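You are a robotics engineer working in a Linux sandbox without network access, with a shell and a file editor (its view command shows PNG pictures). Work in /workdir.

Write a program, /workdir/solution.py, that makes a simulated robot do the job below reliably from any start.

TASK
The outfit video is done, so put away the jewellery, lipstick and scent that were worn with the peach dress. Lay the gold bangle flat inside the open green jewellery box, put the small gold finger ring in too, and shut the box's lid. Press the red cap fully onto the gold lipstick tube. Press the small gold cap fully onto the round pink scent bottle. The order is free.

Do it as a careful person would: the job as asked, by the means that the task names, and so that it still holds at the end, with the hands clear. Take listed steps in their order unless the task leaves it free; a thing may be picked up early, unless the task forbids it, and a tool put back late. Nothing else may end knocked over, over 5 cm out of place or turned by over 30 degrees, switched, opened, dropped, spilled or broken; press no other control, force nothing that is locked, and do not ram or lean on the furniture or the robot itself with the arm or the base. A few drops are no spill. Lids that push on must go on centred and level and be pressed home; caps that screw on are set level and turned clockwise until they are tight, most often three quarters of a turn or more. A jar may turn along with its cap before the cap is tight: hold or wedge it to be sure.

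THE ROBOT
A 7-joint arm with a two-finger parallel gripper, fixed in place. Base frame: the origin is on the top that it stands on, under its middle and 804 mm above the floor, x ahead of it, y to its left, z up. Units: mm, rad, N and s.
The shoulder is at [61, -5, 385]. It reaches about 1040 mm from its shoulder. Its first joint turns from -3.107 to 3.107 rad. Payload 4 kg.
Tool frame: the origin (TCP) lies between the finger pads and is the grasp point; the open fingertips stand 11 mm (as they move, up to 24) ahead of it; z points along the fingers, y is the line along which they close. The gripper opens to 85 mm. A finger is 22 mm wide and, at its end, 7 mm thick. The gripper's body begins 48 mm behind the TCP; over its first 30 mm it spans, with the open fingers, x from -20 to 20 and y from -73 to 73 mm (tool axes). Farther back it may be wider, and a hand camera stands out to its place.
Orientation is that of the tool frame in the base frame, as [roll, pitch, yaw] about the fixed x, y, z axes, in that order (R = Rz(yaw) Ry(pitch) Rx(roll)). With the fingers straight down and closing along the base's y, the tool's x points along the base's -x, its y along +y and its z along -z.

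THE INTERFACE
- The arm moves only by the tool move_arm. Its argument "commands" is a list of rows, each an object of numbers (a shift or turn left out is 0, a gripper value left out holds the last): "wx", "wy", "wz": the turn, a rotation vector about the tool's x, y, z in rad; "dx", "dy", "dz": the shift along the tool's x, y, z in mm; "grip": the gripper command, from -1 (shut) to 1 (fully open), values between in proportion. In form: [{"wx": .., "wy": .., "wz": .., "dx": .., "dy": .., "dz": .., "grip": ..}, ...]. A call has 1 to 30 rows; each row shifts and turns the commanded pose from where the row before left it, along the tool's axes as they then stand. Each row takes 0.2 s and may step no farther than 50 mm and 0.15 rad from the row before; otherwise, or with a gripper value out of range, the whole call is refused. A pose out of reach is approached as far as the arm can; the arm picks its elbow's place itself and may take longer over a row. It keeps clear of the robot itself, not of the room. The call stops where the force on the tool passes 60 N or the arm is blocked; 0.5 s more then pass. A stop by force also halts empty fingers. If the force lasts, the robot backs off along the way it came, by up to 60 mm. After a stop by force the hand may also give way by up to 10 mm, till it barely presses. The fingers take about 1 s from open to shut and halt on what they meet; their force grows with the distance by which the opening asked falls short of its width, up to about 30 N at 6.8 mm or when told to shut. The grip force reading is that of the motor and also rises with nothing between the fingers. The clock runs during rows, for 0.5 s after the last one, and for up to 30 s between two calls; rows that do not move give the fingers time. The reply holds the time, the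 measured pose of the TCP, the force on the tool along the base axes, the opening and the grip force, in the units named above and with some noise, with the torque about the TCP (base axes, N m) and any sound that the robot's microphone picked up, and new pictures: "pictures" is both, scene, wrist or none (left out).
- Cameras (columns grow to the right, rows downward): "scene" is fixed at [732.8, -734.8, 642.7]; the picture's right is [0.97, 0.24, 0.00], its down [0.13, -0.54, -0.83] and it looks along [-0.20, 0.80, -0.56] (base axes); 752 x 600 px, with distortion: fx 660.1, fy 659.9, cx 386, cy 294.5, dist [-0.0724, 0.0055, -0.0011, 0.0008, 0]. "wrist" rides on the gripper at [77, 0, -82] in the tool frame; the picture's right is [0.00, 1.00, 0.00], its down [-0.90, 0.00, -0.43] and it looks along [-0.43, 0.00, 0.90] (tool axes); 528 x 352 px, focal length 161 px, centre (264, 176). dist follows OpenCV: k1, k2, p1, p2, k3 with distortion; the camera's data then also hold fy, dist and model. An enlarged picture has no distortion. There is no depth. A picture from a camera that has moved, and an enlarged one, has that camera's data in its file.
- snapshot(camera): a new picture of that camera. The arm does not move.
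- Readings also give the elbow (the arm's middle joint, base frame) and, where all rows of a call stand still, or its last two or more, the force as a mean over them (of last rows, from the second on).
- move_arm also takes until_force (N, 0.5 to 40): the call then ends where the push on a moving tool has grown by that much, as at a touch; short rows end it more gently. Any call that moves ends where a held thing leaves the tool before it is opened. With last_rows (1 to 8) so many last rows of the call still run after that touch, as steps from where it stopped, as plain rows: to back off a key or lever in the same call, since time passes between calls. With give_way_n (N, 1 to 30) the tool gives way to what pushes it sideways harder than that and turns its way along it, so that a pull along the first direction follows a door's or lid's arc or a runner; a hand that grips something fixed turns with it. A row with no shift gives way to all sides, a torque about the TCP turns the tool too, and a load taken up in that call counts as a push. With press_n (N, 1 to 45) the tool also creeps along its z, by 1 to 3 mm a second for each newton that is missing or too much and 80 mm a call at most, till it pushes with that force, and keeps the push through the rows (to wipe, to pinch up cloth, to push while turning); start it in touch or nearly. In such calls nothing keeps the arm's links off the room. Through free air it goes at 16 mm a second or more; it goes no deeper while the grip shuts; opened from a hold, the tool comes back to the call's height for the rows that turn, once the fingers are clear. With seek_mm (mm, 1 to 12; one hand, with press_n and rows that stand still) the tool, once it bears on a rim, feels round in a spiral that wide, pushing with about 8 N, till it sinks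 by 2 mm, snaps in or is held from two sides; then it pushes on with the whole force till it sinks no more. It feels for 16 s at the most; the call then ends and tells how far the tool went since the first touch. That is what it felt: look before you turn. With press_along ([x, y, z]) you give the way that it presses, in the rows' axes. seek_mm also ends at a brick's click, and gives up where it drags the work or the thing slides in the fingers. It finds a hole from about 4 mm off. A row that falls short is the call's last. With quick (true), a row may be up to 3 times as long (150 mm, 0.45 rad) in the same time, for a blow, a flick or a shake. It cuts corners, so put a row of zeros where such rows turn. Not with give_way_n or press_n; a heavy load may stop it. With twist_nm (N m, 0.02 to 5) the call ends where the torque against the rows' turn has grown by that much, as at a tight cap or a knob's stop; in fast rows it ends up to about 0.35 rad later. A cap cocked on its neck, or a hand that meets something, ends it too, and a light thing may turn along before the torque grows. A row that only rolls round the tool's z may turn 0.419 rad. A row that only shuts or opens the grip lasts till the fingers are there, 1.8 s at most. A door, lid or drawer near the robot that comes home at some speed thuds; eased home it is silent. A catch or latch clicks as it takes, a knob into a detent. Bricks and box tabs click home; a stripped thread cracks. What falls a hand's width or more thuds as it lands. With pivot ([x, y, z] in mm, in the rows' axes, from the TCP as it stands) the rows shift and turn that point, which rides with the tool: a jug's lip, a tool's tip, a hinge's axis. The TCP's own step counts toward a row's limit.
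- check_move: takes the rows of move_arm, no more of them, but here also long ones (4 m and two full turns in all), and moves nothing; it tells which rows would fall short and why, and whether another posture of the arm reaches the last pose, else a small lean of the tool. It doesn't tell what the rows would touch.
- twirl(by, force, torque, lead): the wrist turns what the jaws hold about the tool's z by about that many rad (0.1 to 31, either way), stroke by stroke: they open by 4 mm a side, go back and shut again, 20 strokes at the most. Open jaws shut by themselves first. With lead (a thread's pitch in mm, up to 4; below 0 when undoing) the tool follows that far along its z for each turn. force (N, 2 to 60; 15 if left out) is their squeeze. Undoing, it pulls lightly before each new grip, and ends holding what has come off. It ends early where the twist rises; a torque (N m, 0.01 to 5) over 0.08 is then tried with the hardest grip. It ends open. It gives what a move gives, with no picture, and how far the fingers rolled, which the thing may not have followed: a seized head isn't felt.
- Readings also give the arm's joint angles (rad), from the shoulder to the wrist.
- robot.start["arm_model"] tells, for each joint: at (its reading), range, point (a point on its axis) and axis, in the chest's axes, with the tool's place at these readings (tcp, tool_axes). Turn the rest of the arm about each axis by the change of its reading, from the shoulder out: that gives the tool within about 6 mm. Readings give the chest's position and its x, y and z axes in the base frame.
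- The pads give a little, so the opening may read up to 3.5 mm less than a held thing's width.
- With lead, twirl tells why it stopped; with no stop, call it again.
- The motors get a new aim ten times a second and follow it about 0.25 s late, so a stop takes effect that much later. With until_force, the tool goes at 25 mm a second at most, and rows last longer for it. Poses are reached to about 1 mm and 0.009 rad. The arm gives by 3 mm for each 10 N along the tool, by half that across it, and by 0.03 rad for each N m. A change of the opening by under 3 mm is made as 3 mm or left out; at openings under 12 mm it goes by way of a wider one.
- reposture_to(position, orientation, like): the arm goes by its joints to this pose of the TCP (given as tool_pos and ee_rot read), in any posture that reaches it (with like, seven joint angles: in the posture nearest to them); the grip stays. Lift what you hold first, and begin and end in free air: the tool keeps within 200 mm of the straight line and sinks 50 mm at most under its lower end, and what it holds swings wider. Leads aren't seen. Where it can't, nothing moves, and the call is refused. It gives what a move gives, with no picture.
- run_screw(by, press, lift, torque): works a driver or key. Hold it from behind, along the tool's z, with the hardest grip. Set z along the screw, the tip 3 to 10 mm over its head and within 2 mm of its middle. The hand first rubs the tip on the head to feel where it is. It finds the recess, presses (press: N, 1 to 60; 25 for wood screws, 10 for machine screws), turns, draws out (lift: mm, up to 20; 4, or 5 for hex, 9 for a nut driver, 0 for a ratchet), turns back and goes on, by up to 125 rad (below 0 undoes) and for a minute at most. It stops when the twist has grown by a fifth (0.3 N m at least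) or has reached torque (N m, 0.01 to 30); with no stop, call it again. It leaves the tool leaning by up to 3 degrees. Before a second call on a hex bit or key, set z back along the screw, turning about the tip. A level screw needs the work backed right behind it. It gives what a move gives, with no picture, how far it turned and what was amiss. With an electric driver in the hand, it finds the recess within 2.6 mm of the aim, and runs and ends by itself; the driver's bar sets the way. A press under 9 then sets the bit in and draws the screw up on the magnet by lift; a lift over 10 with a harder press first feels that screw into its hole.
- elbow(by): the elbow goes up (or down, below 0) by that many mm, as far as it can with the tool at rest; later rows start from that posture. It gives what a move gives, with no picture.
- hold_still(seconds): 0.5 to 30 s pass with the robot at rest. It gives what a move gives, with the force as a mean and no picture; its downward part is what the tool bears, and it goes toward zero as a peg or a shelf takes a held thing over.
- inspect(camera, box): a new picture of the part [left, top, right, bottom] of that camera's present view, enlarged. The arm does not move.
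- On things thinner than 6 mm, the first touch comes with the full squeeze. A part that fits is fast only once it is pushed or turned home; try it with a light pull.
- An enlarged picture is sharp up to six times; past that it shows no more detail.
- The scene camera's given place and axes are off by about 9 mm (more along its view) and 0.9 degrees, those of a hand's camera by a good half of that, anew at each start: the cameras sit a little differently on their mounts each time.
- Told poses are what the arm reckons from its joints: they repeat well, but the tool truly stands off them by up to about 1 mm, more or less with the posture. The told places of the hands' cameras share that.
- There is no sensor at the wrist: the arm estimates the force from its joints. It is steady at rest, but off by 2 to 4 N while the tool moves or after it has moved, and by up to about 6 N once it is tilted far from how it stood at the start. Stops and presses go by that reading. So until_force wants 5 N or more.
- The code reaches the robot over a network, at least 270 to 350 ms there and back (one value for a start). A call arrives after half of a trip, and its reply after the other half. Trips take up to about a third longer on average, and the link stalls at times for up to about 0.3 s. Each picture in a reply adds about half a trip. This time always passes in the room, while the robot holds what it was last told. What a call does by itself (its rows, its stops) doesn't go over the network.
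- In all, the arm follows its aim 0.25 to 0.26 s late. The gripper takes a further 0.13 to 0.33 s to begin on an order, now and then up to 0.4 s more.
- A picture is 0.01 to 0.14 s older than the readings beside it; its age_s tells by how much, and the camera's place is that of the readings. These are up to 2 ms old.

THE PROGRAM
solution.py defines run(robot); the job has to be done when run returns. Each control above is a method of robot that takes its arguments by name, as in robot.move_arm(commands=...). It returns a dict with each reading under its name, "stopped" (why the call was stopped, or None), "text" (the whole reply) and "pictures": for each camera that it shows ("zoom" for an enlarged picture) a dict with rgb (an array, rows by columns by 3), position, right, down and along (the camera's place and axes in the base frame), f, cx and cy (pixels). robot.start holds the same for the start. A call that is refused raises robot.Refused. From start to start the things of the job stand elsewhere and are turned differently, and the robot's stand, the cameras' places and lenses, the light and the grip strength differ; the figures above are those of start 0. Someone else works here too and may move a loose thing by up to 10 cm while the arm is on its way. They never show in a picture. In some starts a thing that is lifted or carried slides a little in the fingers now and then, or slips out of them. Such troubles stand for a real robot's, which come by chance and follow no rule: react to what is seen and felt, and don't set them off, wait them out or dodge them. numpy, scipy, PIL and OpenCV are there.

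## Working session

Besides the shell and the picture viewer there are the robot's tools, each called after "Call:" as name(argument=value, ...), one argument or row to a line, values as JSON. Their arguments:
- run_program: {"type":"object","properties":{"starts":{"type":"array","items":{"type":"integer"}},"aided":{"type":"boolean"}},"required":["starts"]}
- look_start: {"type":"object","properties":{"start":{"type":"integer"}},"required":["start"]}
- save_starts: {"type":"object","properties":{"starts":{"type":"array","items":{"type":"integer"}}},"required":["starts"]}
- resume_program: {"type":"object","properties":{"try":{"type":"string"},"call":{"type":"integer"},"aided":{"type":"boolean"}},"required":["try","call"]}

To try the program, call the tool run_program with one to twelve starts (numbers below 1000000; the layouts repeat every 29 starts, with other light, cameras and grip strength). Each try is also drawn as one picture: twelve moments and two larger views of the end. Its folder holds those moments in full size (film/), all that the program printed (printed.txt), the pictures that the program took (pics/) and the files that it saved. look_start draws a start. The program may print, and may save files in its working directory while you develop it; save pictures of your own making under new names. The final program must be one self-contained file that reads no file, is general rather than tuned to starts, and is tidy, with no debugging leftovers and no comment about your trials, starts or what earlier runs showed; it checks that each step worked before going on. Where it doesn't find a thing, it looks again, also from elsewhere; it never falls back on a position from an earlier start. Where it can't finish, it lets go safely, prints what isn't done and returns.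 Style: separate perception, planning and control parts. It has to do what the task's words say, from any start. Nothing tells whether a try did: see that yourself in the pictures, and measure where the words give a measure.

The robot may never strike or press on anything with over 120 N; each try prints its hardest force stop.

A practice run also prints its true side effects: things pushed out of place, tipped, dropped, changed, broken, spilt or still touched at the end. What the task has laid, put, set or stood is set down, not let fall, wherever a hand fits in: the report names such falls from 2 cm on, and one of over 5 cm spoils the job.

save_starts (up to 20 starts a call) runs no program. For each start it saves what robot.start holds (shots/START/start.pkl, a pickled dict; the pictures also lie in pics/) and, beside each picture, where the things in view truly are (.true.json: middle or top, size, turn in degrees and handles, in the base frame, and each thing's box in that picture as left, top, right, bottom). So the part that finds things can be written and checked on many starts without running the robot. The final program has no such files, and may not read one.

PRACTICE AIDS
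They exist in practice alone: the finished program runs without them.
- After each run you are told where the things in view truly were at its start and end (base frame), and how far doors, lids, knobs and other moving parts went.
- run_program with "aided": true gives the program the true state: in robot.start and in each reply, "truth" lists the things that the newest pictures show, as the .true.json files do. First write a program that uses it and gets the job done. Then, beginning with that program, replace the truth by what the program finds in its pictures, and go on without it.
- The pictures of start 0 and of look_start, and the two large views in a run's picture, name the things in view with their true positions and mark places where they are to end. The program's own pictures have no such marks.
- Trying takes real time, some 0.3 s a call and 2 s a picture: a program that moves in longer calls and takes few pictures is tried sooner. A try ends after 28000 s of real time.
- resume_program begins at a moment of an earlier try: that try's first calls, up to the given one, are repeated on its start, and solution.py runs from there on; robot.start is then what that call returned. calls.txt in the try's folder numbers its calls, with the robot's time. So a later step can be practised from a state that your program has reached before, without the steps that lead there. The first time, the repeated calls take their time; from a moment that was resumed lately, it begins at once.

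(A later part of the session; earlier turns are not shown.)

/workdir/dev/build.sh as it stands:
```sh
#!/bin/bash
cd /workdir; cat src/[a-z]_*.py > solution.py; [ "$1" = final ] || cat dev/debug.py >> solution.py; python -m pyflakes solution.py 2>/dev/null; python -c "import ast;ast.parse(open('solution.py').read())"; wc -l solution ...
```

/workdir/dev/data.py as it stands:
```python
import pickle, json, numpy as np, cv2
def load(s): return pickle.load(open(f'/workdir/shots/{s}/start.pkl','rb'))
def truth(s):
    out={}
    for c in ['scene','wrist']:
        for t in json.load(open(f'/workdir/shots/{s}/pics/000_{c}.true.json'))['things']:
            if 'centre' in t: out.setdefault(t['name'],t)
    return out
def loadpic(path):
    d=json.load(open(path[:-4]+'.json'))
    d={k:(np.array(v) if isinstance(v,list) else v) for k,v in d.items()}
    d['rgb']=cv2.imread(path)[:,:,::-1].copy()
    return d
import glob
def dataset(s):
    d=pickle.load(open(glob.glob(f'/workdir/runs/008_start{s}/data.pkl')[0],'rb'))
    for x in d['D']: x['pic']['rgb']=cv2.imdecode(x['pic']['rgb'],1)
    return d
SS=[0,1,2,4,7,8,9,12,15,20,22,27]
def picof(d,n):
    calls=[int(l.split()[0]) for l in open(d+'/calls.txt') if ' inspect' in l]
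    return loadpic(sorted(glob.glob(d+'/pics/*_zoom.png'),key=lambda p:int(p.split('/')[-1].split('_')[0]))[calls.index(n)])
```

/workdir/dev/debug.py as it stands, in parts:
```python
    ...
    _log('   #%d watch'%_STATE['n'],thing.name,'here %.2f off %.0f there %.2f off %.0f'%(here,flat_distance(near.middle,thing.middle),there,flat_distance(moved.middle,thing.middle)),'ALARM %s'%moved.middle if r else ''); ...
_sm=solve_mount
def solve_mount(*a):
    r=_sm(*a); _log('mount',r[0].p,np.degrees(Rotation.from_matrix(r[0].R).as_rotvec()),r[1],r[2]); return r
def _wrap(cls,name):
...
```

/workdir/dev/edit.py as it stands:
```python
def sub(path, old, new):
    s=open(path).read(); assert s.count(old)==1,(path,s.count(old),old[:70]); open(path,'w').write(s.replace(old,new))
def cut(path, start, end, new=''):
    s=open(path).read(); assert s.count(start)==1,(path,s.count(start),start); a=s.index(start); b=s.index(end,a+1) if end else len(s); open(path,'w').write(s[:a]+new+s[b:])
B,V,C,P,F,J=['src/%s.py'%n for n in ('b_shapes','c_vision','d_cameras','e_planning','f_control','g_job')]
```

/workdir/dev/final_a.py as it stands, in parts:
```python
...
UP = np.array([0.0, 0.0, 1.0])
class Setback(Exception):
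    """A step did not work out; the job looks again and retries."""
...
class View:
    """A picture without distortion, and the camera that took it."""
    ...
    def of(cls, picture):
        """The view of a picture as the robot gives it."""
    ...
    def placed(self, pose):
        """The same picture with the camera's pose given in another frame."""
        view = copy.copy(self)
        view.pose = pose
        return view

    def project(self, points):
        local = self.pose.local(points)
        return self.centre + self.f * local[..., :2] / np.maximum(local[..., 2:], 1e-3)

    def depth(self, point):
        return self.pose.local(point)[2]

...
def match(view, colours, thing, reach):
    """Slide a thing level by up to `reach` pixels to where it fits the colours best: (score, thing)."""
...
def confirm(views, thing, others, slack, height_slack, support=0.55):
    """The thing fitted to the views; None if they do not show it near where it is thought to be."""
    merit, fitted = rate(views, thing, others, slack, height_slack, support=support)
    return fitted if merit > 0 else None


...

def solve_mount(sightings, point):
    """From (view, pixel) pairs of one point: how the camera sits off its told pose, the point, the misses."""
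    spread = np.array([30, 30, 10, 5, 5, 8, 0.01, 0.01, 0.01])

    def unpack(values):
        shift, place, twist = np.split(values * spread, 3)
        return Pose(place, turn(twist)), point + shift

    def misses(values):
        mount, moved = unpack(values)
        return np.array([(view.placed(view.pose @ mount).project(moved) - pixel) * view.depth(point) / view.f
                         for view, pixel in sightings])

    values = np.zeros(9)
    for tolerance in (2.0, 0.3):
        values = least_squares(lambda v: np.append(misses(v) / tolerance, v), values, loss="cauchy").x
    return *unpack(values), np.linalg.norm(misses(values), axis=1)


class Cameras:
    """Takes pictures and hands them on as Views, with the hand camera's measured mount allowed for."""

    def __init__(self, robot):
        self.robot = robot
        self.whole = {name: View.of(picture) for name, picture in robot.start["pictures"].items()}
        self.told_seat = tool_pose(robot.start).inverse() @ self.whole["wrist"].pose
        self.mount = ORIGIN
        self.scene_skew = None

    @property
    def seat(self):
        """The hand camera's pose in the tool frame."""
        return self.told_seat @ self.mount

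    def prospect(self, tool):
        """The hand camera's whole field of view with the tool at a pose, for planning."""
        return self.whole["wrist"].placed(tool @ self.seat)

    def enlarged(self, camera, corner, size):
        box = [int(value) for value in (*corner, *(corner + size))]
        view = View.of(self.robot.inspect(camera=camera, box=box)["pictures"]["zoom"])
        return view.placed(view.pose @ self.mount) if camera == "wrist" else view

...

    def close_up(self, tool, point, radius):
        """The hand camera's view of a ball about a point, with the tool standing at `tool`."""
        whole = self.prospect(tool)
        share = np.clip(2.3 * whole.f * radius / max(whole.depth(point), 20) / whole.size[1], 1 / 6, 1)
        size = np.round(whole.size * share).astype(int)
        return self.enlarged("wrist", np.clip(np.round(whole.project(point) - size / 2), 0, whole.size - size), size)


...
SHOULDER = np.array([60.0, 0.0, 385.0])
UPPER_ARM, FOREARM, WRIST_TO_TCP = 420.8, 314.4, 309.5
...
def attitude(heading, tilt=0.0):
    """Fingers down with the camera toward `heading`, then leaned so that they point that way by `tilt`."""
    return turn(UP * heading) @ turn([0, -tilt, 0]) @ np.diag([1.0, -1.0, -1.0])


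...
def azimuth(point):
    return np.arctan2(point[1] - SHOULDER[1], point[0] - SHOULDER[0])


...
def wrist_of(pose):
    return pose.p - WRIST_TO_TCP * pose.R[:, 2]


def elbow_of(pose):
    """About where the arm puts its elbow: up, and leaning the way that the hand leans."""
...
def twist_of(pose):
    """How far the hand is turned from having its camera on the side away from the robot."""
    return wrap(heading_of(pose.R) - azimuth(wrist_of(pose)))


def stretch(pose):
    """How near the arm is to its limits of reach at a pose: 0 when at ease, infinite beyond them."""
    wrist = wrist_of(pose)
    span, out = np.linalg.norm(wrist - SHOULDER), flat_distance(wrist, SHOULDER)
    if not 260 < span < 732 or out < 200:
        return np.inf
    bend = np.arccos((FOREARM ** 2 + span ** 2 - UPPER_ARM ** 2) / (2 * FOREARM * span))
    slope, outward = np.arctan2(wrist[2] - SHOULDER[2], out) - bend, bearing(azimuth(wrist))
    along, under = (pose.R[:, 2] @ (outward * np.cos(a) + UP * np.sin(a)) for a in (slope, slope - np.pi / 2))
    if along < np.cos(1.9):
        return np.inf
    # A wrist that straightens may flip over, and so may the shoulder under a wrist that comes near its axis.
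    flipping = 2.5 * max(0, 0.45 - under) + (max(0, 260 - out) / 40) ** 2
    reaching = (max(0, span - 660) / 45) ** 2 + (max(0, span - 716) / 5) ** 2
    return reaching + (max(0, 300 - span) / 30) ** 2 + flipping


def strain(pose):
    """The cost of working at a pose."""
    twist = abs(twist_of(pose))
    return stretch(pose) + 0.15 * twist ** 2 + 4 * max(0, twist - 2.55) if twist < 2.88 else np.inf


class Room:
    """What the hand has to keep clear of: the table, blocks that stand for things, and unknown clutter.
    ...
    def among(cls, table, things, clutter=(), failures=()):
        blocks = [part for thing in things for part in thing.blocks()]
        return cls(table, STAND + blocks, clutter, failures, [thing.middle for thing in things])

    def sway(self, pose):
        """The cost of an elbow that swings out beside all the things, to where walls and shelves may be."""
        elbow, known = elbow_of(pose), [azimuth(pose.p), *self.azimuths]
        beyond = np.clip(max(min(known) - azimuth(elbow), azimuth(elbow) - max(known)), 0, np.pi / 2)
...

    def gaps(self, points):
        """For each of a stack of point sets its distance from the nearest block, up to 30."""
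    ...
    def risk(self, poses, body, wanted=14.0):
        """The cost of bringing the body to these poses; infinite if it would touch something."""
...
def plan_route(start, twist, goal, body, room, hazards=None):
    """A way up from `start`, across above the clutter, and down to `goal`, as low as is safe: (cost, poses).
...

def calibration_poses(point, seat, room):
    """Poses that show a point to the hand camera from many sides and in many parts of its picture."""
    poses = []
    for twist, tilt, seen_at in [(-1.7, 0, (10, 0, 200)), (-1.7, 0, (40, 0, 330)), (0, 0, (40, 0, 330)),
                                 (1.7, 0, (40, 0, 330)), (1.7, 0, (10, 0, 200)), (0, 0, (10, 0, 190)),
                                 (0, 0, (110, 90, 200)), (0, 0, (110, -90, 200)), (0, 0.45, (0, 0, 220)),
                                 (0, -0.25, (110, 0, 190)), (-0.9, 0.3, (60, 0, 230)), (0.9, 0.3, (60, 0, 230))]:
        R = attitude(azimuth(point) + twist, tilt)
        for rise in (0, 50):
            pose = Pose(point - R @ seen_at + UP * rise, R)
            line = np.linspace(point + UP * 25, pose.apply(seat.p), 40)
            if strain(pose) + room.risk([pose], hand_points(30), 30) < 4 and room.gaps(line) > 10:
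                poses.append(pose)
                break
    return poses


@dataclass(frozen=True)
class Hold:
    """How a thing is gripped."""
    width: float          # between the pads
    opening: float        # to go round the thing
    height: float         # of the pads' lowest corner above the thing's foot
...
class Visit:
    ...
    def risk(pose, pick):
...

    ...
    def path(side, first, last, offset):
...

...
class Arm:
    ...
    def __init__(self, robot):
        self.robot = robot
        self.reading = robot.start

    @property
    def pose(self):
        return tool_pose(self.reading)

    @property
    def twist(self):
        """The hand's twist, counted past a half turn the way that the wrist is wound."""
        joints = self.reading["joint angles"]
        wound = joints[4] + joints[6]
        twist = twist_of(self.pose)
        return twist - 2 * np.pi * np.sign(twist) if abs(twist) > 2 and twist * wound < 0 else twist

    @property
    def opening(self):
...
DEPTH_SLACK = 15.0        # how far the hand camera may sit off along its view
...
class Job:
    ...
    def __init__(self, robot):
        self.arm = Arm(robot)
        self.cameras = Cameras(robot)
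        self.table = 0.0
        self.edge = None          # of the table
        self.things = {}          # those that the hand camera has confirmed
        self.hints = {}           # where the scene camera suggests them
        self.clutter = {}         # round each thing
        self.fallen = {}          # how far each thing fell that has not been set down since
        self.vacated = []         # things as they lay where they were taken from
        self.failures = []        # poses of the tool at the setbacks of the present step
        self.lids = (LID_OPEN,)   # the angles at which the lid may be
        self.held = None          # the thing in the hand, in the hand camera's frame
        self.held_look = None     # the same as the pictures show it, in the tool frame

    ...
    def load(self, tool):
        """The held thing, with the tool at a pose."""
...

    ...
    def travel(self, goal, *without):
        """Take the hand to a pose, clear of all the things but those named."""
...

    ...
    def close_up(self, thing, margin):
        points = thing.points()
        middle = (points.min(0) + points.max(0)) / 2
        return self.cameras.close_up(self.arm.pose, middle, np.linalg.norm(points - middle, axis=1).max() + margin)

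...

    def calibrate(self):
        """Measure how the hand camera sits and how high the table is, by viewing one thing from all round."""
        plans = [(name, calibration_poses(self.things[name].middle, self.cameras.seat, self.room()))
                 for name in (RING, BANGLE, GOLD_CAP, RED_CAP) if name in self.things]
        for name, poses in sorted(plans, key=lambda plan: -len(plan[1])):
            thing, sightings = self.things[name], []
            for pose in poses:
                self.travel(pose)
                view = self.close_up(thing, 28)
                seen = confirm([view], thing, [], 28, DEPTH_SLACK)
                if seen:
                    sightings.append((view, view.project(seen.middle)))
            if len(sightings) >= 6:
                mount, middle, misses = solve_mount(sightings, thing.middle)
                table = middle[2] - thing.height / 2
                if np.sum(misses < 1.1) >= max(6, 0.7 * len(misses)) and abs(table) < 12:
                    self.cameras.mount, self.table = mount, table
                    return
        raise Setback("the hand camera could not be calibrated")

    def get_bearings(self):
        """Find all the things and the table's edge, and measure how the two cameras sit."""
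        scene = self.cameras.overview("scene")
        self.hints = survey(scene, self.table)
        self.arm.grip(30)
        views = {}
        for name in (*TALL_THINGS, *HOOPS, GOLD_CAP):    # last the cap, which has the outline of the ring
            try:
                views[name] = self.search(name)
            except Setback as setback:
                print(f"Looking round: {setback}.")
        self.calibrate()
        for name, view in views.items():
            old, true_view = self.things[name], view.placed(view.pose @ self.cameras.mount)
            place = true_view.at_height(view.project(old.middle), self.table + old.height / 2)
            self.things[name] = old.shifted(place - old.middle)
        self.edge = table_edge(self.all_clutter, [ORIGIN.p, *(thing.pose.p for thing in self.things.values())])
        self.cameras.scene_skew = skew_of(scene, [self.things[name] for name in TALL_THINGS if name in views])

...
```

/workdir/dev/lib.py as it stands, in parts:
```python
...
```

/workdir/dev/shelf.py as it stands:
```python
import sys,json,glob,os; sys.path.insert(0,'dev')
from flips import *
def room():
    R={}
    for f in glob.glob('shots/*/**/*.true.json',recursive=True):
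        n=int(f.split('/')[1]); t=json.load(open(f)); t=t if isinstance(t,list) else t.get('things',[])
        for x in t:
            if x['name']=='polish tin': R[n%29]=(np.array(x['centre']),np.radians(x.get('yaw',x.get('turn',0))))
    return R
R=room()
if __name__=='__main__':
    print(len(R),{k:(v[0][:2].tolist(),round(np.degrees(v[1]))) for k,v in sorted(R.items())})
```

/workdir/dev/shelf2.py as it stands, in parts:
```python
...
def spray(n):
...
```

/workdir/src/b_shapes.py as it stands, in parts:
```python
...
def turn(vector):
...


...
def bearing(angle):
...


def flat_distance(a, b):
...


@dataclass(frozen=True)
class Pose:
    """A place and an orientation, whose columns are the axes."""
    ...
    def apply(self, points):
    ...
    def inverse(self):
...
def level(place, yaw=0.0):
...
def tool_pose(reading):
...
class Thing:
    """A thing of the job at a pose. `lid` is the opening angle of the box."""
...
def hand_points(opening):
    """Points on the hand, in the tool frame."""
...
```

```bash
cd /workdir && git status >/dev/null 2>&1 || true; mkdir -p dev/src_a && cp src/*.py dev/src_a/ && python - <<'EOF'
import sys; sys.path.insert(0,'dev')
from edit import *
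cut(C,'def solve_mount(sightings, point):','class Cameras:','''def joint_screws(start, joints):
    """For each joint at these readings, how the hand shifts and turns per radian of it."""
    model, screws = start["arm_model"], []
    link = Pose(np.array(start["chest position"], float), np.transpose(start["chest axes"]))
    for point, axis, angle in zip(np.array(model["point"]), np.array(model["axis"]), np.subtract(joints, model["at"])):
        screws.append([*np.cross(link.apply(point), link.R @ axis), *link.R @ axis])
        swing = turn(axis * angle)
        link = link @ Pose(point - swing @ point, swing)
    return np.array(screws)


def drift_of(offsets, screws):
    """The small move from where the arm reckons its hand to be to where it is, with the joints off by `offsets`."""
    shift, swing = np.split(offsets @ screws, 2)
    return Pose(shift, turn(swing))


def solve_calibration(sightings, point):
    """Reconcile the hand camera's sightings of one point, each given as (view, joint screws, pixel).

    Gives how the camera sits off its told pose, how far the joints are off their readings, the point, and
    by how much each sighting misses it.
    """
    spread = np.repeat([30, 10, 5, 8, 0.01, 0.002], [2, 1, 2, 1, 3, 7])

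    def unpack(values):
        shift, place, twist, offsets = np.split(values * spread, [3, 6, 9])
        return Pose(place, turn(twist)), offsets, point + shift

    def misses(values):
        mount, offsets, moved = unpack(values)
        return np.array([(view.placed(drift_of(offsets, screws) @ view.pose @ mount).project(moved) - pixel)
                         * view.depth(point) / view.f for view, screws, pixel in sightings])

    values = np.zeros(len(spread))
    for tolerance in (2.0, 0.7, 0.25):
        values = least_squares(lambda v: np.append(misses(v) / tolerance, v), values, loss="cauchy").x
    return *unpack(values), np.linalg.norm(misses(values), axis=1)


''')
sub(C,'''    """Takes pictures and hands them on as Views, with the hand camera's measured mount allowed for."""

    def __init__(self, robot):
        self.robot = robot
''','''    """Takes pictures and hands them on as Views, with the hand camera's mount and the arm's drift allowed for."""

    def __init__(self, robot, arm):
        self.robot, self.arm = robot, arm
''')
sub(C,'view.placed(view.pose @ self.mount) if camera','view.placed(self.arm.drift @ view.pose @ self.mount) if camera')
sub(C,'''    def close_up(self, tool, point, radius):
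        """The hand camera's view of a ball about a point, with the tool standing at `tool`."""
        whole = self.prospect(tool)
''','''    def close_up(self, point, radius):
        """The hand camera's view of a ball about a point."""
        whole = self.prospect(self.arm.pose)
''')
sub(J,'self.cameras.close_up(self.arm.pose, middle,','self.cameras.close_up(middle,')
sub(J,'self.cameras = Cameras(robot)','self.cameras = Cameras(robot, self.arm)')
sub(F,'''        self.reading = robot.start

    @property
    def pose(self):
        return tool_pose(self.reading)
''','''        self.reading = robot.start
        self.offsets = np.zeros(7)    # of the joints from their readings

    @property
    def screws(self):
        return joint_screws(self.robot.start, self.reading["joint angles"])

    @property
    def drift(self):
        return drift_of(self.offsets, self.screws)

    @property
    def pose(self):
        return self.drift @ tool_pose(self.reading)
''')
sub(J,'''        """Measure how the hand camera sits and how high the table is, by viewing one thing from all round."""
''','''        """Measure the hand camera's mount, the joints' offsets and the table's height from views all round a thing."""
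        tolerance = 0.8 * 1.7 ** len(self.failures)    # in the end a rough measurement is better than none
''')
sub(J,'sightings.append((view, view.project(seen.middle)))','sightings.append((view, self.arm.screws, view.project(seen.middle)))')
sub(J,'mount, middle, misses = solve_mount(sightings, thing.middle)','mount, offsets, middle, misses = solve_calibration(sightings, thing.middle)')
sub(J,'np.sum(misses < 1.1)','np.sum(misses < tolerance)')
sub(J,'self.cameras.mount, self.table = mount, table','self.cameras.mount, self.arm.offsets, self.table = mount, offsets, table')
sub(P,'''def stretch(pose):
    """How near the arm is to its limits of reach at a pose: 0 when at ease, infinite beyond them."""
    wrist = wrist_of(pose)
    span, out = np.linalg.norm(wrist - SHOULDER), flat_distance(wrist, SHOULDER)
    if not 260 < span < 732 or out < 200:
        return np.inf
    bend = np.arccos((FOREARM ** 2 + span ** 2 - UPPER_ARM ** 2) / (2 * FOREARM * span))
    slope, outward = np.arctan2(wrist[2] - SHOULDER[2], out) - bend, bearing(azimuth(wrist))
    along, under = (pose.R[:, 2] @ (outward * np.cos(a) + UP * np.sin(a)) for a in (slope, slope - np.pi / 2))
    if along < np.cos(1.9):
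''','''def wrist_bend(pose):
    """How far the fingers point along the forearm and under it, at a pose within reach."""
    wrist = wrist_of(pose)
    span, outward = np.linalg.norm(wrist - SHOULDER), bearing(azimuth(wrist))
    bend = np.arccos((FOREARM ** 2 + span ** 2 - UPPER_ARM ** 2) / (2 * FOREARM * span))
    slope = np.arcsin((wrist[2] - SHOULDER[2]) / span) - bend
    return [pose.R[:, 2] @ (outward * np.cos(a) + UP * np.sin(a)) for a in (slope, slope - np.pi / 2)]


def stretch(pose):
    """How near the arm is to its limits of reach at a pose: 0 when at ease, infinite beyond them."""
    wrist = wrist_of(pose)
    span, out = np.linalg.norm(wrist - SHOULDER), flat_distance(wrist, SHOULDER)
    if not 260 < span < 732 or out < 200:
        return np.inf
    along, under = wrist_bend(pose)
    if along < np.cos(1.9):
''')
cut(P,'def calibration_poses(point, seat, room):','@dataclass(frozen=True)\nclass Hold:','''def calibration_poses(point, seat, room):
    """Poses that show a point to the hand camera from many sides and in many parts of its picture.

    They lean no farther than keeps the wrist from flipping over and the elbow from swinging out.
    """
    def is_safe(pose):
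        line = np.linspace(point + UP * 25, pose.apply(seat.p), 40)
        return (strain(pose) + room.risk([pose], hand_points(30), 30) < 4 and room.gaps(line) > 10
                and wrist_bend(pose)[1] > 0.2 and room.sway(pose) == 0)

    poses = []
    for twist, tilt, seen_at in [(-0.9, 0.3, (60, 0, 230)), (-1.7, 0, (10, 0, 200)), (-1.7, 0, (40, 0, 330)),
                                 (0, 0, (40, 0, 330)), (1.7, 0, (40, 0, 330)), (1.7, 0, (10, 0, 200)),
                                 (0.9, 0.3, (60, 0, 230)), (0, 0, (10, 0, 190)), (0, 0, (110, -90, 200)),
                                 (0, 0, (110, 90, 200)), (0, 0.45, (0, 0, 220)), (0, -0.25, (110, 0, 190))]:
        attitudes = [attitude(azimuth(point) + twist, share * tilt) for share in (1, 0.7, 0.4)]
        choices = (Pose(point - R @ seen_at + UP * rise, R) for R in attitudes for rise in (0, 50))
        poses += itertools.islice(filter(is_safe, choices), 1)
    return poses


''')
s=open('dev/debug.py').read()
s=s.replace("_sm=solve_mount\ndef solve_mount(*a):","_sm=solve_calibration\ndef solve_calibration(*a):").replace("as_rotvec()),r[1],r[2]); return r","as_rotvec()),r[2],'dq',1000*r[1],r[3]); return r")
open('dev/debug.py','w').write(s)
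EOF
dev/build.sh final
cat > dev/cal2.py <<'EOF'
"""Offline: the new solver on logged sightings, and the calibration poses for every layout."""
import sys; sys.path.insert(0,'dev')
from shelf2 import *
import pickle,time
np.set_printoptions(precision=2,suppress=True,linewidth=200)
st=pickle.load(open('shots/0/start.pkl','rb')); D=pickle.load(open('dev/calset.pkl','rb'))
HH={'ring':2.0,'bangle':2.8,'gold cap':10.25,'red cap':19.6}
def sightings(Sg,shift=None):
    o=[]
    for i,s in enumerate(Sg):
        v=S.View(np.zeros((2,2,3)),S.Pose(*s['cam']),500.,(0,0)); p=s['foot']+[0,0,HH[s['name']]]
        if shift is not None and i>=shift[0]: p=p+shift[1]
        o.append((v,S.joint_screws(st,s['tool'][2]),v.project(p)))
    return o
for k in ('044_start304','041_start8','042_start156'):
    p0=D[k][0]['foot']*[1,1,0]+[0,0,2]
    for sh in (None,(9,[4,0,0]),(6,[0,3,0]),(6,[10,0,0]),(4,[0,-6,0]),(2,[15,5,0])):
        t=time.time(); m,o,p,miss=S.solve_calibration(sightings(D[k],sh),p0); print(k,sh,m.p,1000*o,p,'in',np.sum(miss<.8),len(miss),'%.2f %.1fs'%(np.sort(miss)[7],time.time()-t))
EOF
python dev/cal2.py
```

```text
2132 solution.py
044_start304 None [-3.28 -4.04 -5.4 ] [ 0.01 -0.48 -1.17 -1.55  6.38  4.9   0.24] [ 617.68 -319.04   -0.52] in 12 12 0.12 0.3s
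044_start304 (9, [4, 0, 0]) [-2.95 -3.17 -5.61] [ 0.03 -1.59  0.05 -2.23  6.41  5.54  0.18] [ 617.82 -319.88    0.82] in 8 12 0.21 0.2s
044_start304 (6, [0, 3, 0]) [-1.69 -6.78 -3.4 ] [ 0.03 -0.08  5.95 -1.66  1.52  3.34  0.18] [ 618.29 -321.63   -4.24] in 6 12 0.98 0.2s
044_start304 (6, [10, 0, 0]) [-2.58  5.58  5.53] [ 0.01  0.26  1.67  5.99  0.73  1.05 -0.8 ] [ 616.23 -318.09   11.25] in 5 12 2.35 0.3s
044_start304 (4, [0, -6, 0]) [-6.08  0.86 -2.74] [ 0.03 -0.09 -4.59  2.39  8.09  0.21  0.06] [ 616.76 -322.05   -1.24] in 4 12 2.08 0.3s
044_start304 (2, [15, 5, 0]) [-3.52 -3.37 -5.2 ] [-0.03 -0.31 -0.92 -1.36  6.06  5.93  0.47] [ 631.98 -313.5    -0.51] in 10 12 0.14 0.2s
041_start8 None [-0.4   0.51 -0.82] [ 0.    1.49  0.31  0.25  0.06 -3.81  0.03] [391.75  76.37   2.15] in 11 11 0.10 0.1s
041_start8 (9, [4, 0, 0]) [-0.36  1.03 -2.3 ] [ 0.01 -0.28  0.55  0.09  0.42 -5.07  0.23] [393.25  76.58   3.37] in 9 11 0.27 0.2s
041_start8 (6, [0, 3, 0]) [ 2.96 -0.97 -0.89] [ -0.01   1.6   -0.34   3.62  -1.73 -12.73  -0.13] [394.37  77.87   0.54] in 9 11 0.18 0.3s
041_start8 (6, [10, 0, 0]) [-2.53  4.61 -1.02] [ 0.   -0.24  0.07  0.03 -0.21 -3.64  0.33] [392.33  76.95  10.43] in 6 11 7.65 0.2s
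041_start8 (4, [0, -6, 0]) [ 0.62 -1.   -2.15] [ 0.01  2.9   0.59 -3.24  0.07  0.36 -0.42] [392.4   71.3    2.63] in 7 11 4.94 0.2s
041_start8 (2, [15, 5, 0]) [-0.51  0.76 -0.65] [-0.    1.42  0.38  0.29  0.12 -3.53  0.33] [406.5   81.27   2.36] in 9 11 0.13 0.2s
042_start156 None [-4.35 -0.45  0.86] [-0.    0.35 -0.01  0.22 -0.21 -0.31  0.  ] [718.67 -18.5   -1.5 ] in 12 12 0.07 0.2s
042_start156 (9, [4, 0, 0]) [-4.27 -0.51  0.84] [-0.    0.31  0.06  0.33 -0.08 -0.29 -0.05] [718.59 -18.61  -1.51] in 9 12 0.12 0.2s
042_start156 (6, [0, 3, 0]) [-1.35 -2.51  1.45] [-0.01  1.81  0.66  1.99 -3.96 -2.93 -0.63] [719.47 -17.15  -4.01] in 7 12 1.11 0.4s
042_start156 (6, [10, 0, 0]) [-3.84  7.54 -9.88] [ 0.    0.82  0.57  0.87 -0.2  -1.    0.03] [718.63 -19.11  15.81] in 6 12 7.55 0.2s
042_start156 (4, [0, -6, 0]) [-2.99 -0.5   0.96] [ 0.02  0.2  -0.56 -0.03  0.05 -1.03 -0.09] [719.07 -24.26  -1.69] in 8 12 0.23 0.2s
042_start156 (2, [15, 5, 0]) [-4.27 -0.51  0.81] [-0.02  0.34  0.22  0.07 -0.25 -0.2   0.32] [733.79 -13.67  -1.56] in 10 12 0.08 0.2s
```

```bash
cd /workdir && cat > dev/cal3.py <<'EOF'
"""Offline: the calibration poses for every layout, from the things as found in the logs."""
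import sys; sys.path.insert(0,'dev')
from shelf2 import *
import pickle
st=pickle.load(open('shots/0/start.pkl','rb')); seat=S.tool_pose(st).inverse()@S.View.of(st['pictures']['wrist']).pose
box={}
for f in glob.glob('shots/*/pics/*scene*.true.json'):
    for x in json.load(open(f))['things']:
        if x['name']=='jewellery box' and 'centre' in x: box[int(f.split('/')[1])%29]=x
lay={}
for d in sorted(glob.glob('runs/0[0-9][0-9]_start*')):
    if os.path.basename(d)<'023' or not os.path.exists(d+'/log.txt'): continue
    n=int(d.split('start')[1]); T={}
    for l in open(d+'/log.txt'):
        if l.startswith('> calibrate'): break
        m=re.match(r'\s+#\d+ fit (.*?) 1 sup (\S+) \[(.*?)\]',l)
        if m and float(m[2])>0.7: T[m[1]]=vec(m[3])*[1,1,0]
    if len(T)==7: lay[n]=T
done=set()
for n,T in lay.items():
    if n%29 in done or n%29 not in box: continue
    done.add(n%29)
    things={k:S.Thing(k,S.level(p,np.radians(box[n%29]['yaw'])+(float(sys.argv[1]) if len(sys.argv)>1 else 0)) if k==S.BOX else S.level(p),*([S.LID_OPEN] if k==S.BOX else [])) for k,p in T.items()}
    room=S.Room.among(0,list(things.values()))
    plans=[(k,S.calibration_poses(things[k].middle,seat,room)) for k in (S.RING,S.BANGLE,S.GOLD_CAP,S.RED_CAP)]
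    k,poses=max(plans,key=lambda p:len(p[1])); way=[]
    for a,b in zip(poses,poses[1:]): way+=S.plan_route(a,S.twist_of(a),b,S.hand_points(30),room)[1] or []
    cl=min(np.linalg.norm((S.elbow_of(p)-spray(n)[0])[:2]) for p in way) if n%29 in R else 0
    print(n%29,[len(p) for _,p in plans],k,'tilts',[int(np.degrees(np.arccos(min(1,-p.R[2,2])))) for p in poses if p.R[2,2]>-0.9999],'min under %.2f'%min(S.wrist_bend(p)[1] for p in way),'spray %d'%cl)
EOF
python dev/cal3.py | sort -n; grep -n "yaw" dev/lib.py | head -5
```

```text
0 [12, 12, 4, 0] ring tilts [17, 12, 18, 14] min under 0.35 spray 0
1 [12, 12, 6, 0] ring tilts [17, 6, 18, 14] min under 0.38 spray 272
2 [12, 12, 1, 0] ring tilts [17, 6, 18, 14] min under 0.27 spray 0
3 [12, 12, 6, 0] ring tilts [17, 12, 18, 14] min under 0.38 spray 356
4 [12, 6, 1, 0] ring tilts [17, 17, 25, 14] min under 0.31 spray 294
5 [12, 12, 2, 0] ring tilts [17, 6, 25, 14] min under 0.29 spray 358
6 [12, 10, 1, 0] ring tilts [17, 12, 18, 14] min under 0.32 spray 266
7 [12, 12, 6, 0] ring tilts [17, 12, 25, 14] min under 0.32 spray 351
8 [12, 12, 6, 0] ring tilts [6, 12, 10, 14] min under 0.32 spray 764
9 [12, 6, 1, 0] ring tilts [17, 12, 18, 14] min under 0.31 spray 0
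11 [10, 12, 1, 0] bangle tilts [17, 12, 25, 14] min under 0.33 spray 335
12 [12, 6, 5, 0] ring tilts [17, 6, 25, 14] min under 0.29 spray 309
13 [7, 12, 2, 0] bangle tilts [17, 6, 25, 14] min under 0.21 spray 307
14 [12, 5, 6, 0] ring tilts [17, 6, 25, 14] min under 0.31 spray 344
15 [11, 12, 6, 0] bangle tilts [6, 6, 18, 14] min under 0.36 spray 768
16 [12, 12, 6, 0] ring tilts [17, 12, 18, 14] min under 0.31 spray 358
17 [12, 10, 1, 0] ring tilts [17, 6, 25, 14] min under 0.20 spray 220
18 [12, 6, 1, 0] ring tilts [17, 6, 10, 14] min under 0.33 spray 334
19 [12, 12, 4, 0] ring tilts [17, 6, 18, 14] min under 0.21 spray 267
20 [12, 12, 6, 0] ring tilts [17, 6, 25, 14] min under 0.24 spray 330
21 [12, 12, 5, 0] ring tilts [17, 12, 18, 14] min under 0.22 spray 316
22 [12, 10, 1, 0] ring tilts [17, 6, 18, 14] min under 0.34 spray 328
23 [12, 6, 1, 0] ring tilts [17, 12, 25, 14] min under 0.32 spray 328
24 [12, 6, 2, 0] ring tilts [17, 12, 25, 14] min under 0.25 spray 344
25 [12, 12, 2, 0] ring tilts [17, 12, 18, 14] min under 0.31 spray 0
26 [12, 12, 4, 0] ring tilts [12, 12, 18, 14] min under 0.37 spray 0
28 [12, 12, 2, 0] ring tilts [17, 12, 25, 14] min under 0.25 spray 0
6:    t=T[TN[n]]; return Thing(n,Pose(np.array([*t['centre'][:2],z0],float),turn([0,0,np.radians(t['yaw']) if n==BOX else 0])))
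```

```bash
cd /workdir && python - <<'EOF'
import sys; sys.path.insert(0,'dev')
from edit import *
cut(J,'    def calibrate(self):','    def get_bearings(self):','''    def sightings(self, thing, poses):
        """Where the hand camera shows a thing from each of the poses, as (view, joint screws, pixel)."""
        for pose in poses:
            self.travel(pose)
            view = self.close_up(thing, 28)
            seen = confirm([view], thing, [], 28, DEPTH_SLACK)
            if seen:
                yield view, self.arm.screws, view.project(seen.middle)

    def calibrate(self):
        """Measure the hand camera's mount, the joints' offsets and the table's height from views all round a thing.

        Each retry settles for less, since a rough measurement is better than none.
        """
        needed, tolerance = max(6, 9 - len(self.failures)), 0.7 * 1.7 ** len(self.failures)
        plans = [(self.things[name], calibration_poses(self.things[name].middle, self.cameras.seat, self.room()))
                 for name in (RING, BANGLE, GOLD_CAP, RED_CAP) if name in self.things]
        for thing, poses in sorted(plans, key=lambda plan: -len(plan[1])):
            sightings = list(self.sightings(thing, poses)) if len(poses) >= needed else []
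            if len(sightings) >= needed:
                mount, offsets, middle, misses = solve_calibration(sightings, thing.middle)
                table = middle[2] - thing.height / 2
                if np.sum(misses > tolerance) <= 1 and abs(table) < 12:
                    self.cameras.mount, self.arm.offsets, self.table = mount, offsets, table
                    return
        raise Setback("the hand camera could not be calibrated")

''')
sub(P,'line = np.linspace(point + UP * 25, pose.apply(seat.p), 40)','line = np.linspace(point + UP * 35, pose.apply(seat.p), 40)')
EOF
dev/build.sh final; python dev/cal3.py | sort -n | cut -c1-100 | head -30; dev/build.sh
```

```text
2138 solution.py
0 [12, 12, 4, 12] ring tilts [17, 12, 18, 14] min under 0.35 spray 0
1 [12, 12, 6, 9] ring tilts [17, 6, 18, 14] min under 0.38 spray 272
2 [12, 12, 1, 11] ring tilts [17, 6, 18, 14] min under 0.27 spray 0
3 [12, 12, 6, 8] ring tilts [17, 12, 18, 14] min under 0.38 spray 356
4 [12, 6, 1, 12] ring tilts [17, 17, 25, 14] min under 0.31 spray 294
5 [12, 12, 2, 12] ring tilts [17, 6, 25, 14] min under 0.29 spray 358
6 [12, 10, 1, 12] ring tilts [17, 12, 18, 14] min under 0.32 spray 266
7 [12, 12, 6, 9] ring tilts [17, 12, 25, 14] min under 0.32 spray 351
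8 [12, 12, 6, 1] ring tilts [6, 12, 10, 14] min under 0.32 spray 764
9 [12, 6, 1, 12] ring tilts [17, 12, 18, 14] min under 0.31 spray 0
11 [10, 12, 1, 12] bangle tilts [17, 12, 25, 14] min under 0.33 spray 335
12 [12, 6, 5, 10] ring tilts [17, 6, 25, 14] min under 0.29 spray 309
13 [7, 12, 2, 12] bangle tilts [17, 6, 25, 14] min under 0.21 spray 307
14 [12, 5, 6, 9] ring tilts [17, 6, 25, 14] min under 0.31 spray 344
15 [11, 12, 6, 1] bangle tilts [6, 6, 18, 14] min under 0.36 spray 768
16 [12, 12, 6, 9] ring tilts [17, 12, 18, 14] min under 0.31 spray 358
17 [12, 10, 1, 12] ring tilts [17, 6, 25, 14] min under 0.20 spray 220
18 [12, 6, 1, 9] ring tilts [17, 6, 10, 14] min under 0.33 spray 334
19 [12, 12, 4, 12] ring tilts [17, 6, 18, 14] min under 0.21 spray 267
20 [12, 12, 6, 9] ring tilts [17, 6, 25, 14] min under 0.24 spray 330
21 [12, 12, 5, 9] ring tilts [17, 12, 18, 14] min under 0.22 spray 316
22 [12, 10, 1, 9] ring tilts [17, 6, 18, 14] min under 0.34 spray 328
23 [12, 6, 1, 12] ring tilts [17, 12, 25, 14] min under 0.32 spray 328
24 [12, 6, 2, 12] ring tilts [17, 12, 25, 14] min under 0.25 spray 344
25 [12, 12, 2, 12] ring tilts [17, 12, 18, 14] min under 0.31 spray 0
26 [12, 12, 4, 12] ring tilts [12, 12, 18, 14] min under 0.37 spray 0
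28 [12, 12, 2, 12] ring tilts [17, 12, 25, 14] min under 0.25 spray 0
2233 solution.py
```

Call:
run_program(
  starts=[304,309,305,307,8,302],
  aided=true,
)

```text
start 304: the program ran to its end; ended at 508 s after 319 calls; force stops 0; side effects: none; picture: runs/046_start304/film.png
truly, at the start (base frame, mm): bangle middle [800.0, -308.0, -1.0], turned -71.0 degrees; jewellery box top [616.0, -91.0, 2.0], turned -126.0 degrees; ring middle [619.0, -317.0, -2.0], turned 123.0 degrees; jewellery box middle [616.0, -91.0, 21.0], turned -126.0 degrees; jewellery box lid middle [576.0, -148.0, 105.0], turned to 100.0 degrees (shut 0.0, open 100.0); red lipstick middle [150.0, 332.0, 28.0], turned -72.0 degrees; rose scent bottle middle [659.0, -253.0, 31.0], turned 48.0 degrees; red lipstick cap middle [240.0, 212.0, 16.0], turned 135.0 degrees
truly, at the end (base frame, mm): jewellery box middle [616.0, -93.0, 21.0], turned -125.0 degrees; jewellery box lid middle [618.0, -90.0, 52.0], turned to -0.0 degrees (shut 0.0, open 100.0); red lipstick middle [150.0, 332.0, 28.0], turned -73.0 degrees; rose scent bottle middle [659.0, -253.0, 31.0], turned 49.0 degrees; rose scent cap middle [659.0, -253.0, 63.0], turned 120.0 degrees; polish lid middle [339.0, -170.0, 11.0], turned 135.0 degrees; polish tin middle [339.0, -170.0, 4.0], turned 135.0 degrees; polish dauber middle [283.0, -99.0, 33.0], turned 135.0 degrees; second bench drawer middle [767.0, -424.0, -131.0], slid to 0.0 (shut 0.0, open 340.0); shoe brush middle [230.0, -194.0, 16.0], turned 140.0 degrees; third bench drawer middle [410.0, -67.0, -131.0], slid to -0.0 (shut 0.0, open 340.0); right yoke tassel cord middle [662.0, -626.0, 1.0]
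truly, parts that move: jewellery box lid turns from 0 (shut) to 100 (open) degrees: 100 at the start, -0 to 100 on the way, -0 at the end; fourth bench drawer slides from 0 (shut) to 340 (open) mm: 0 at the start, 0 to 0 on the way, 0 at the end; second bench drawer slides from 0 (shut) to 340 (open) mm: 0 at the start, 0 to 0 on the way, 0 at the end; third bench drawer slides from 0 (shut) to 340 (open) mm: -0 at the start, -0 to -0 on the way, -0 at the end
All done.

start 309: the program ran to its end; ended at 545 s after 304 calls; force stops 0; side effects: none; picture: runs/046_start309/film.png
truly, at the start (base frame, mm): bangle middle [687.0, -229.0, -1.0], turned -112.0 degrees; jewellery box top [413.0, 163.0, 2.0], turned -53.0 degrees; ring middle [508.0, -177.0, -2.0], turned 93.0 degrees; jewellery box middle [413.0, 163.0, 21.0], turned -53.0 degrees; jewellery box lid middle [454.0, 107.0, 105.0], turned to 100.0 degrees (shut 0.0, open 100.0); red lipstick middle [547.0, 119.0, 28.0], turned 96.0 degrees; rose scent bottle middle [652.0, -95.0, 31.0], turned 31.0 degrees; red lipstick cap middle [311.0, 212.0, 16.0], turned 135.0 degrees
truly, at the end (base frame, mm): jewellery box middle [416.0, 160.0, 21.0], turned -53.0 degrees; jewellery box lid middle [413.0, 163.0, 52.0], turned to -0.0 degrees (shut 0.0, open 100.0); red lipstick middle [546.0, 120.0, 28.0], turned 96.0 degrees; rose scent bottle middle [652.0, -95.0, 31.0], turned 30.0 degrees; rose scent cap middle [652.0, -95.0, 63.0], turned 59.0 degrees; red lipstick cap middle [546.0, 120.0, 45.0], turned 135.0 degrees; polish lid middle [410.0, -170.0, 11.0], turned 135.0 degrees; polish tin middle [410.0, -170.0, 4.0], turned 135.0 degrees; polish dauber middle [354.0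, -99.0, 33.0], turned 135.0 degrees; third bench drawer middle [481.0, -67.0, -131.0], slid to -0.0 (shut 0.0, open 340.0); shoe brush middle [301.0, -194.0, 16.0], turned 140.0 degrees
truly, parts that move: jewellery box lid turns from 0 (shut) to 100 (open) degrees: 100 at the start, 0 to 100 on the way, -0 at the end; third bench drawer slides from 0 (shut) to 340 (open) mm: -0 at the start, -0 to -0 on the way, -0 at the end; second bench drawer slides from 0 (shut) to 340 (open) mm: 0 at the start, 0 to 0 on the way, 0 at the end; fourth bench drawer slides from 0 (shut) to 340 (open) mm: 0 at the start, 0 to 0 on the way, 0 at the end
Setback: the ring slipped out.
All done.

start 305: the program ran to its end; ended at 686 s after 407 calls; force stops 0; side effects: none; picture: runs/046_start305/film.png
truly, at the start (base frame, mm): bangle middle [479.0, -89.0, 3.0], turned 107.0 degrees; ring middle [616.0, -69.0, 2.0], turned -79.0 degrees; jewellery box middle [661.0, 49.0, 25.0], turned -108.0 degrees; jewellery box lid middle [640.0, -17.0, 109.0], turned to 100.0 degrees (shut 0.0, open 100.0); red lipstick middle [828.0, 30.0, 32.0], turned 166.0 degrees; rose scent bottle middle [468.0, 3.0, 35.0], turned 6.0 degrees; rose scent cap middle [290.0, -80.0, 11.0], turned 0.0 degrees
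truly, at the end (base frame, mm): jewellery box middle [661.0, 47.0, 25.0], turned -108.0 degrees; jewellery box lid middle [663.0, 50.0, 56.0], turned to -0.0 degrees (shut 0.0, open 100.0); red lipstick middle [829.0, 30.0, 32.0], turned 167.0 degrees; rose scent bottle middle [468.0, 3.0, 35.0], turned 6.0 degrees; rose scent cap middle [468.0, 3.0, 67.0], turned -1.0 degrees; polish lid middle [640.0, 180.0, 15.0], turned 0.0 degrees; polish tin middle [640.0, 180.0, 8.0], turned 0.0 degrees; third bench drawer middle [663.0, 58.0, -127.0], slid to -0.0 (shut 0.0, open 340.0); polish dauber middle [730.0, 170.0, 37.0], turned 0.0 degrees; second bench drawer middle [158.0, 58.0, -127.0], slid to 0.0 (shut 0.0, open 340.0); red lipstick cap middle [829.0, 30.0, 49.0], turned -31.0 degrees; shoe brush middle [700.0, 275.0, 20.0], turned 5.0 degrees
truly, parts that move: jewellery box lid turns from 0 (shut) to 100 (open) degrees: 100 at the start, -0 to 100 on the way, -0 at the end; third bench drawer slides from 0 (shut) to 340 (open) mm: -0 at the start, -0 to -0 on the way, -0 at the end; second bench drawer slides from 0 (shut) to 340 (open) mm: 0 at the start, 0 to 0 on the way, 0 at the end; fourth bench drawer slides from 0 (shut) to 340 (open) mm: 0 at the start, 0 to 0 on the way, 0 at the end
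Setback: the arm stopped in row 1: the held thing left the tool; the commanded pose is now the measured one.
Setback: the arm stopped in row 1: the held thing left the tool; the commanded pose is now the measured one.
All done.

start 307: the program ran to its end; ended at 502 s after 299 calls; force stops 0; side effects: none; picture: runs/046_start307/film.png
truly, at the start (base frame, mm): bangle middle [744.0, -25.0, -1.0], turned 62.0 degrees; jewellery box top [563.0, 120.0, 2.0], turned -60.0 degrees; ring middle [573.0, -255.0, -2.0], turned -23.0 degrees; jewellery box middle [563.0, 120.0, 21.0], turned -60.0 degrees; jewellery box lid middle [598.0, 60.0, 105.0], turned to 100.0 degrees (shut 0.0, open 100.0); red lipstick middle [322.0, 192.0, 28.0], turned 2.0 degrees; rose scent bottle middle [808.0, -331.0, 31.0], turned -119.0 degrees; boot lace end middle [280.0, -412.0, 177.0]; boot lace end middle [224.0, -357.0, 177.0]; boot lace end middle [205.0, -331.0, 177.0]; boot lace end middle [150.0, -275.0, 177.0]; glass spray middle [113.0, -339.0, 553.0], turned 135.0 degrees; laced boot middle [263.0, -377.0, 114.0], turned -135.0 degrees; laced boot middle [185.0, -292.0, 114.0], turned -135.0 degrees; body butter jar middle [7.0, -233.0, 443.0], turned 135.0 degrees; glass spray trigger middle [139.0, -365.0, 643.0], turned to -0.0 degrees (shut 0.0, open 20.0)
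truly, at the end (base frame, mm): jewellery box middle [564.0, 120.0, 21.0], turned -59.0 degrees; jewellery box lid middle [562.0, 123.0, 52.0], turned to -0.0 degrees (shut 0.0, open 100.0); red lipstick middle [321.0, 192.0, 28.0], turned 2.0 degrees; rose scent bottle middle [808.0, -331.0, 31.0], turned -119.0 degrees; polish lid middle [481.0, -170.0, 11.0], turned 135.0 degrees; polish dauber middle [424.0, -99.0, 33.0], turned 135.0 degrees; polish tin middle [481.0, -170.0, 4.0], turned 135.0 degrees; shoe brush middle [371.0, -194.0, 16.0], turned 140.0 degrees; boot lace end middle [280.0, -412.0, 177.0]; boot lace end middle [224.0, -357.0, 177.0]; boot lace end middle [205.0, -331.0, 177.0]; boot lace end middle [150.0, -275.0, 177.0]; laced boot middle [263.0, -377.0, 114.0], turned -135.0 degrees; rose scent cap middle [808.0, -331.0, 63.0], turned 105.0 degrees; glass spray middle [113.0, -339.0, 553.0], turned 135.0 degrees
truly, parts that move: jewellery box lid turns from 0 (shut) to 100 (open) degrees: 100 at the start, -0 to 100 on the way, -0 at the end; glass spray trigger turns from 0 (shut) to 20 (open) degrees: -0 at the start, -0 to -0 on the way, -0 at the end; fourth bench drawer slides from 0 (shut) to 340 (open) mm: 0 at the start, 0 to 0 on the way, 0 at the end; third bench drawer slides from 0 (shut) to 340 (open) mm: -0 at the start, -0 to -0 on the way, -0 at the end; second bench drawer slides from 0 (shut) to 340 (open) mm: 0 at the start, 0 to 0 on the way, 0 at the end
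All done.

start 8: the program ran to its end; ended at 520 s after 331 calls; force stops 0; side effects: none; picture: runs/046_start8/film.png
truly, at the start (base frame, mm): bangle middle [470.0, 60.0, 3.0], turned 108.0 degrees; jewellery box top [703.0, -35.0, 6.0], turned -177.0 degrees; ring middle [392.0, 76.0, 2.0], turned 52.0 degrees; jewellery box middle [703.0, -35.0, 25.0], turned -177.0 degrees; jewellery box lid middle [634.0, -39.0, 109.0], turned to 100.0 degrees (shut 0.0, open 100.0); red lipstick middle [956.0, 91.0, 32.0], turned -141.0 degrees; rose scent bottle middle [304.0, 82.0, 35.0], turned -165.0 degrees; polish lid middle [640.0, 180.0, 15.0], turned 0.0 degrees; polish tin middle [640.0, 180.0, 8.0], turned 0.0 degrees; boot lace end middle [611.0, 494.0, 181.0]; shoe brush middle [700.0, 275.0, 20.0], turned 5.0 degrees; polish dauber middle [730.0, 170.0, 37.0], turned 0.0 degrees; boot lace end middle [689.0, 494.0, 181.0]; rose scent cap middle [290.0, -80.0, 11.0], turned 0.0 degrees; boot lace end middle [721.0, 489.0, 181.0]; laced boot middle [647.0, 481.0, 118.0], turned 90.0 degrees
truly, at the end (base frame, mm): jewellery box middle [701.0, -34.0, 25.0], turned -176.0 degrees; jewellery box lid middle [704.0, -34.0, 56.0], turned to -0.0 degrees (shut 0.0, open 100.0); red lipstick middle [956.0, 91.0, 32.0], turned -141.0 degrees; rose scent bottle middle [303.0, 82.0, 35.0], turned -165.0 degrees; rose scent cap middle [303.0, 82.0, 67.0], turned 30.0 degrees; right yoke tassel cord middle [89.0, 274.0, 5.0]; polish lid middle [640.0, 180.0, 15.0], turned 0.0 degrees; polish tin middle [640.0, 180.0, 8.0], turned 0.0 degrees; right neck tassel cord middle [65.0, 346.0, 5.0]; left neck tassel cord middle [75.0, 388.0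, 5.0]
truly, parts that move: jewellery box lid turns from 0 (shut) to 100 (open) degrees: 100 at the start, -0 to 100 on the way, -0 at the end
Setback: the arm stopped in row 9: the held thing left the tool; the commanded pose is now the measured one.
All done.

start 302: the program ran to its end; ended at 539 s after 328 calls; force stops 0; side effects: none; picture: runs/046_start302/film.png
truly, at the start (base frame, mm): bangle middle [672.0, 397.0, 3.0], turned -96.0 degrees; jewellery box top [371.0, 370.0, 6.0], turned -35.0 degrees; ring middle [648.0, 216.0, 2.0], turned -66.0 degrees; jewellery box middle [371.0, 370.0, 25.0], turned -35.0 degrees; jewellery box lid middle [428.0, 330.0, 109.0], turned to 100.0 degrees (shut 0.0, open 100.0); red lipstick middle [189.0, 213.0, 32.0], turned 59.0 degrees; rose scent bottle middle [920.0, 421.0, 35.0], turned -178.0 degrees; polish lid middle [410.0, 120.0, 15.0], turned 180.0 degrees; polish tin middle [410.0, 120.0, 8.0], turned 180.0 degrees; polish dauber middle [320.0, 130.0, 37.0], turned 180.0 degrees; shoe brush middle [350.0, 25.0, 20.0], turned -175.0 degrees; rose scent cap middle [760.0, 380.0, 11.0], turned 180.0 degrees; third bench drawer middle [388.0, 242.0, -127.0], slid to -0.0 (shut 0.0, open 340.0)
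truly, at the end (base frame, mm): jewellery box middle [373.0, 368.0, 25.0], turned -36.0 degrees; jewellery box lid middle [370.0, 370.0, 56.0], turned to -0.0 degrees (shut 0.0, open 100.0); red lipstick middle [189.0, 213.0, 32.0], turned 59.0 degrees; rose scent bottle middle [921.0, 420.0, 35.0], turned -178.0 degrees; rose scent cap middle [921.0, 420.0, 67.0], turned -135.0 degrees; second bench drawer middle [893.0, 242.0, -127.0], slid to 0.0 (shut 0.0, open 340.0); right yoke tassel cord middle [961.0, 25.0, 5.0]; right neck tassel cord middle [985.0, -46.0, 5.0]
truly, parts that move: jewellery box lid turns from 0 (shut) to 100 (open) degrees: 100 at the start, -0 to 100 on the way, -0 at the end; third bench drawer slides from 0 (shut) to 340 (open) mm: -0 at the start, -0 to -0 on the way, -0 at the end; second bench drawer slides from 0 (shut) to 340 (open) mm: 0 at the start, 0 to 0 on the way, 0 at the end; fourth bench drawer slides from 0 (shut) to 340 (open) mm: 0 at the start, 0 to 0 on the way, 0 at the end
All done.
```

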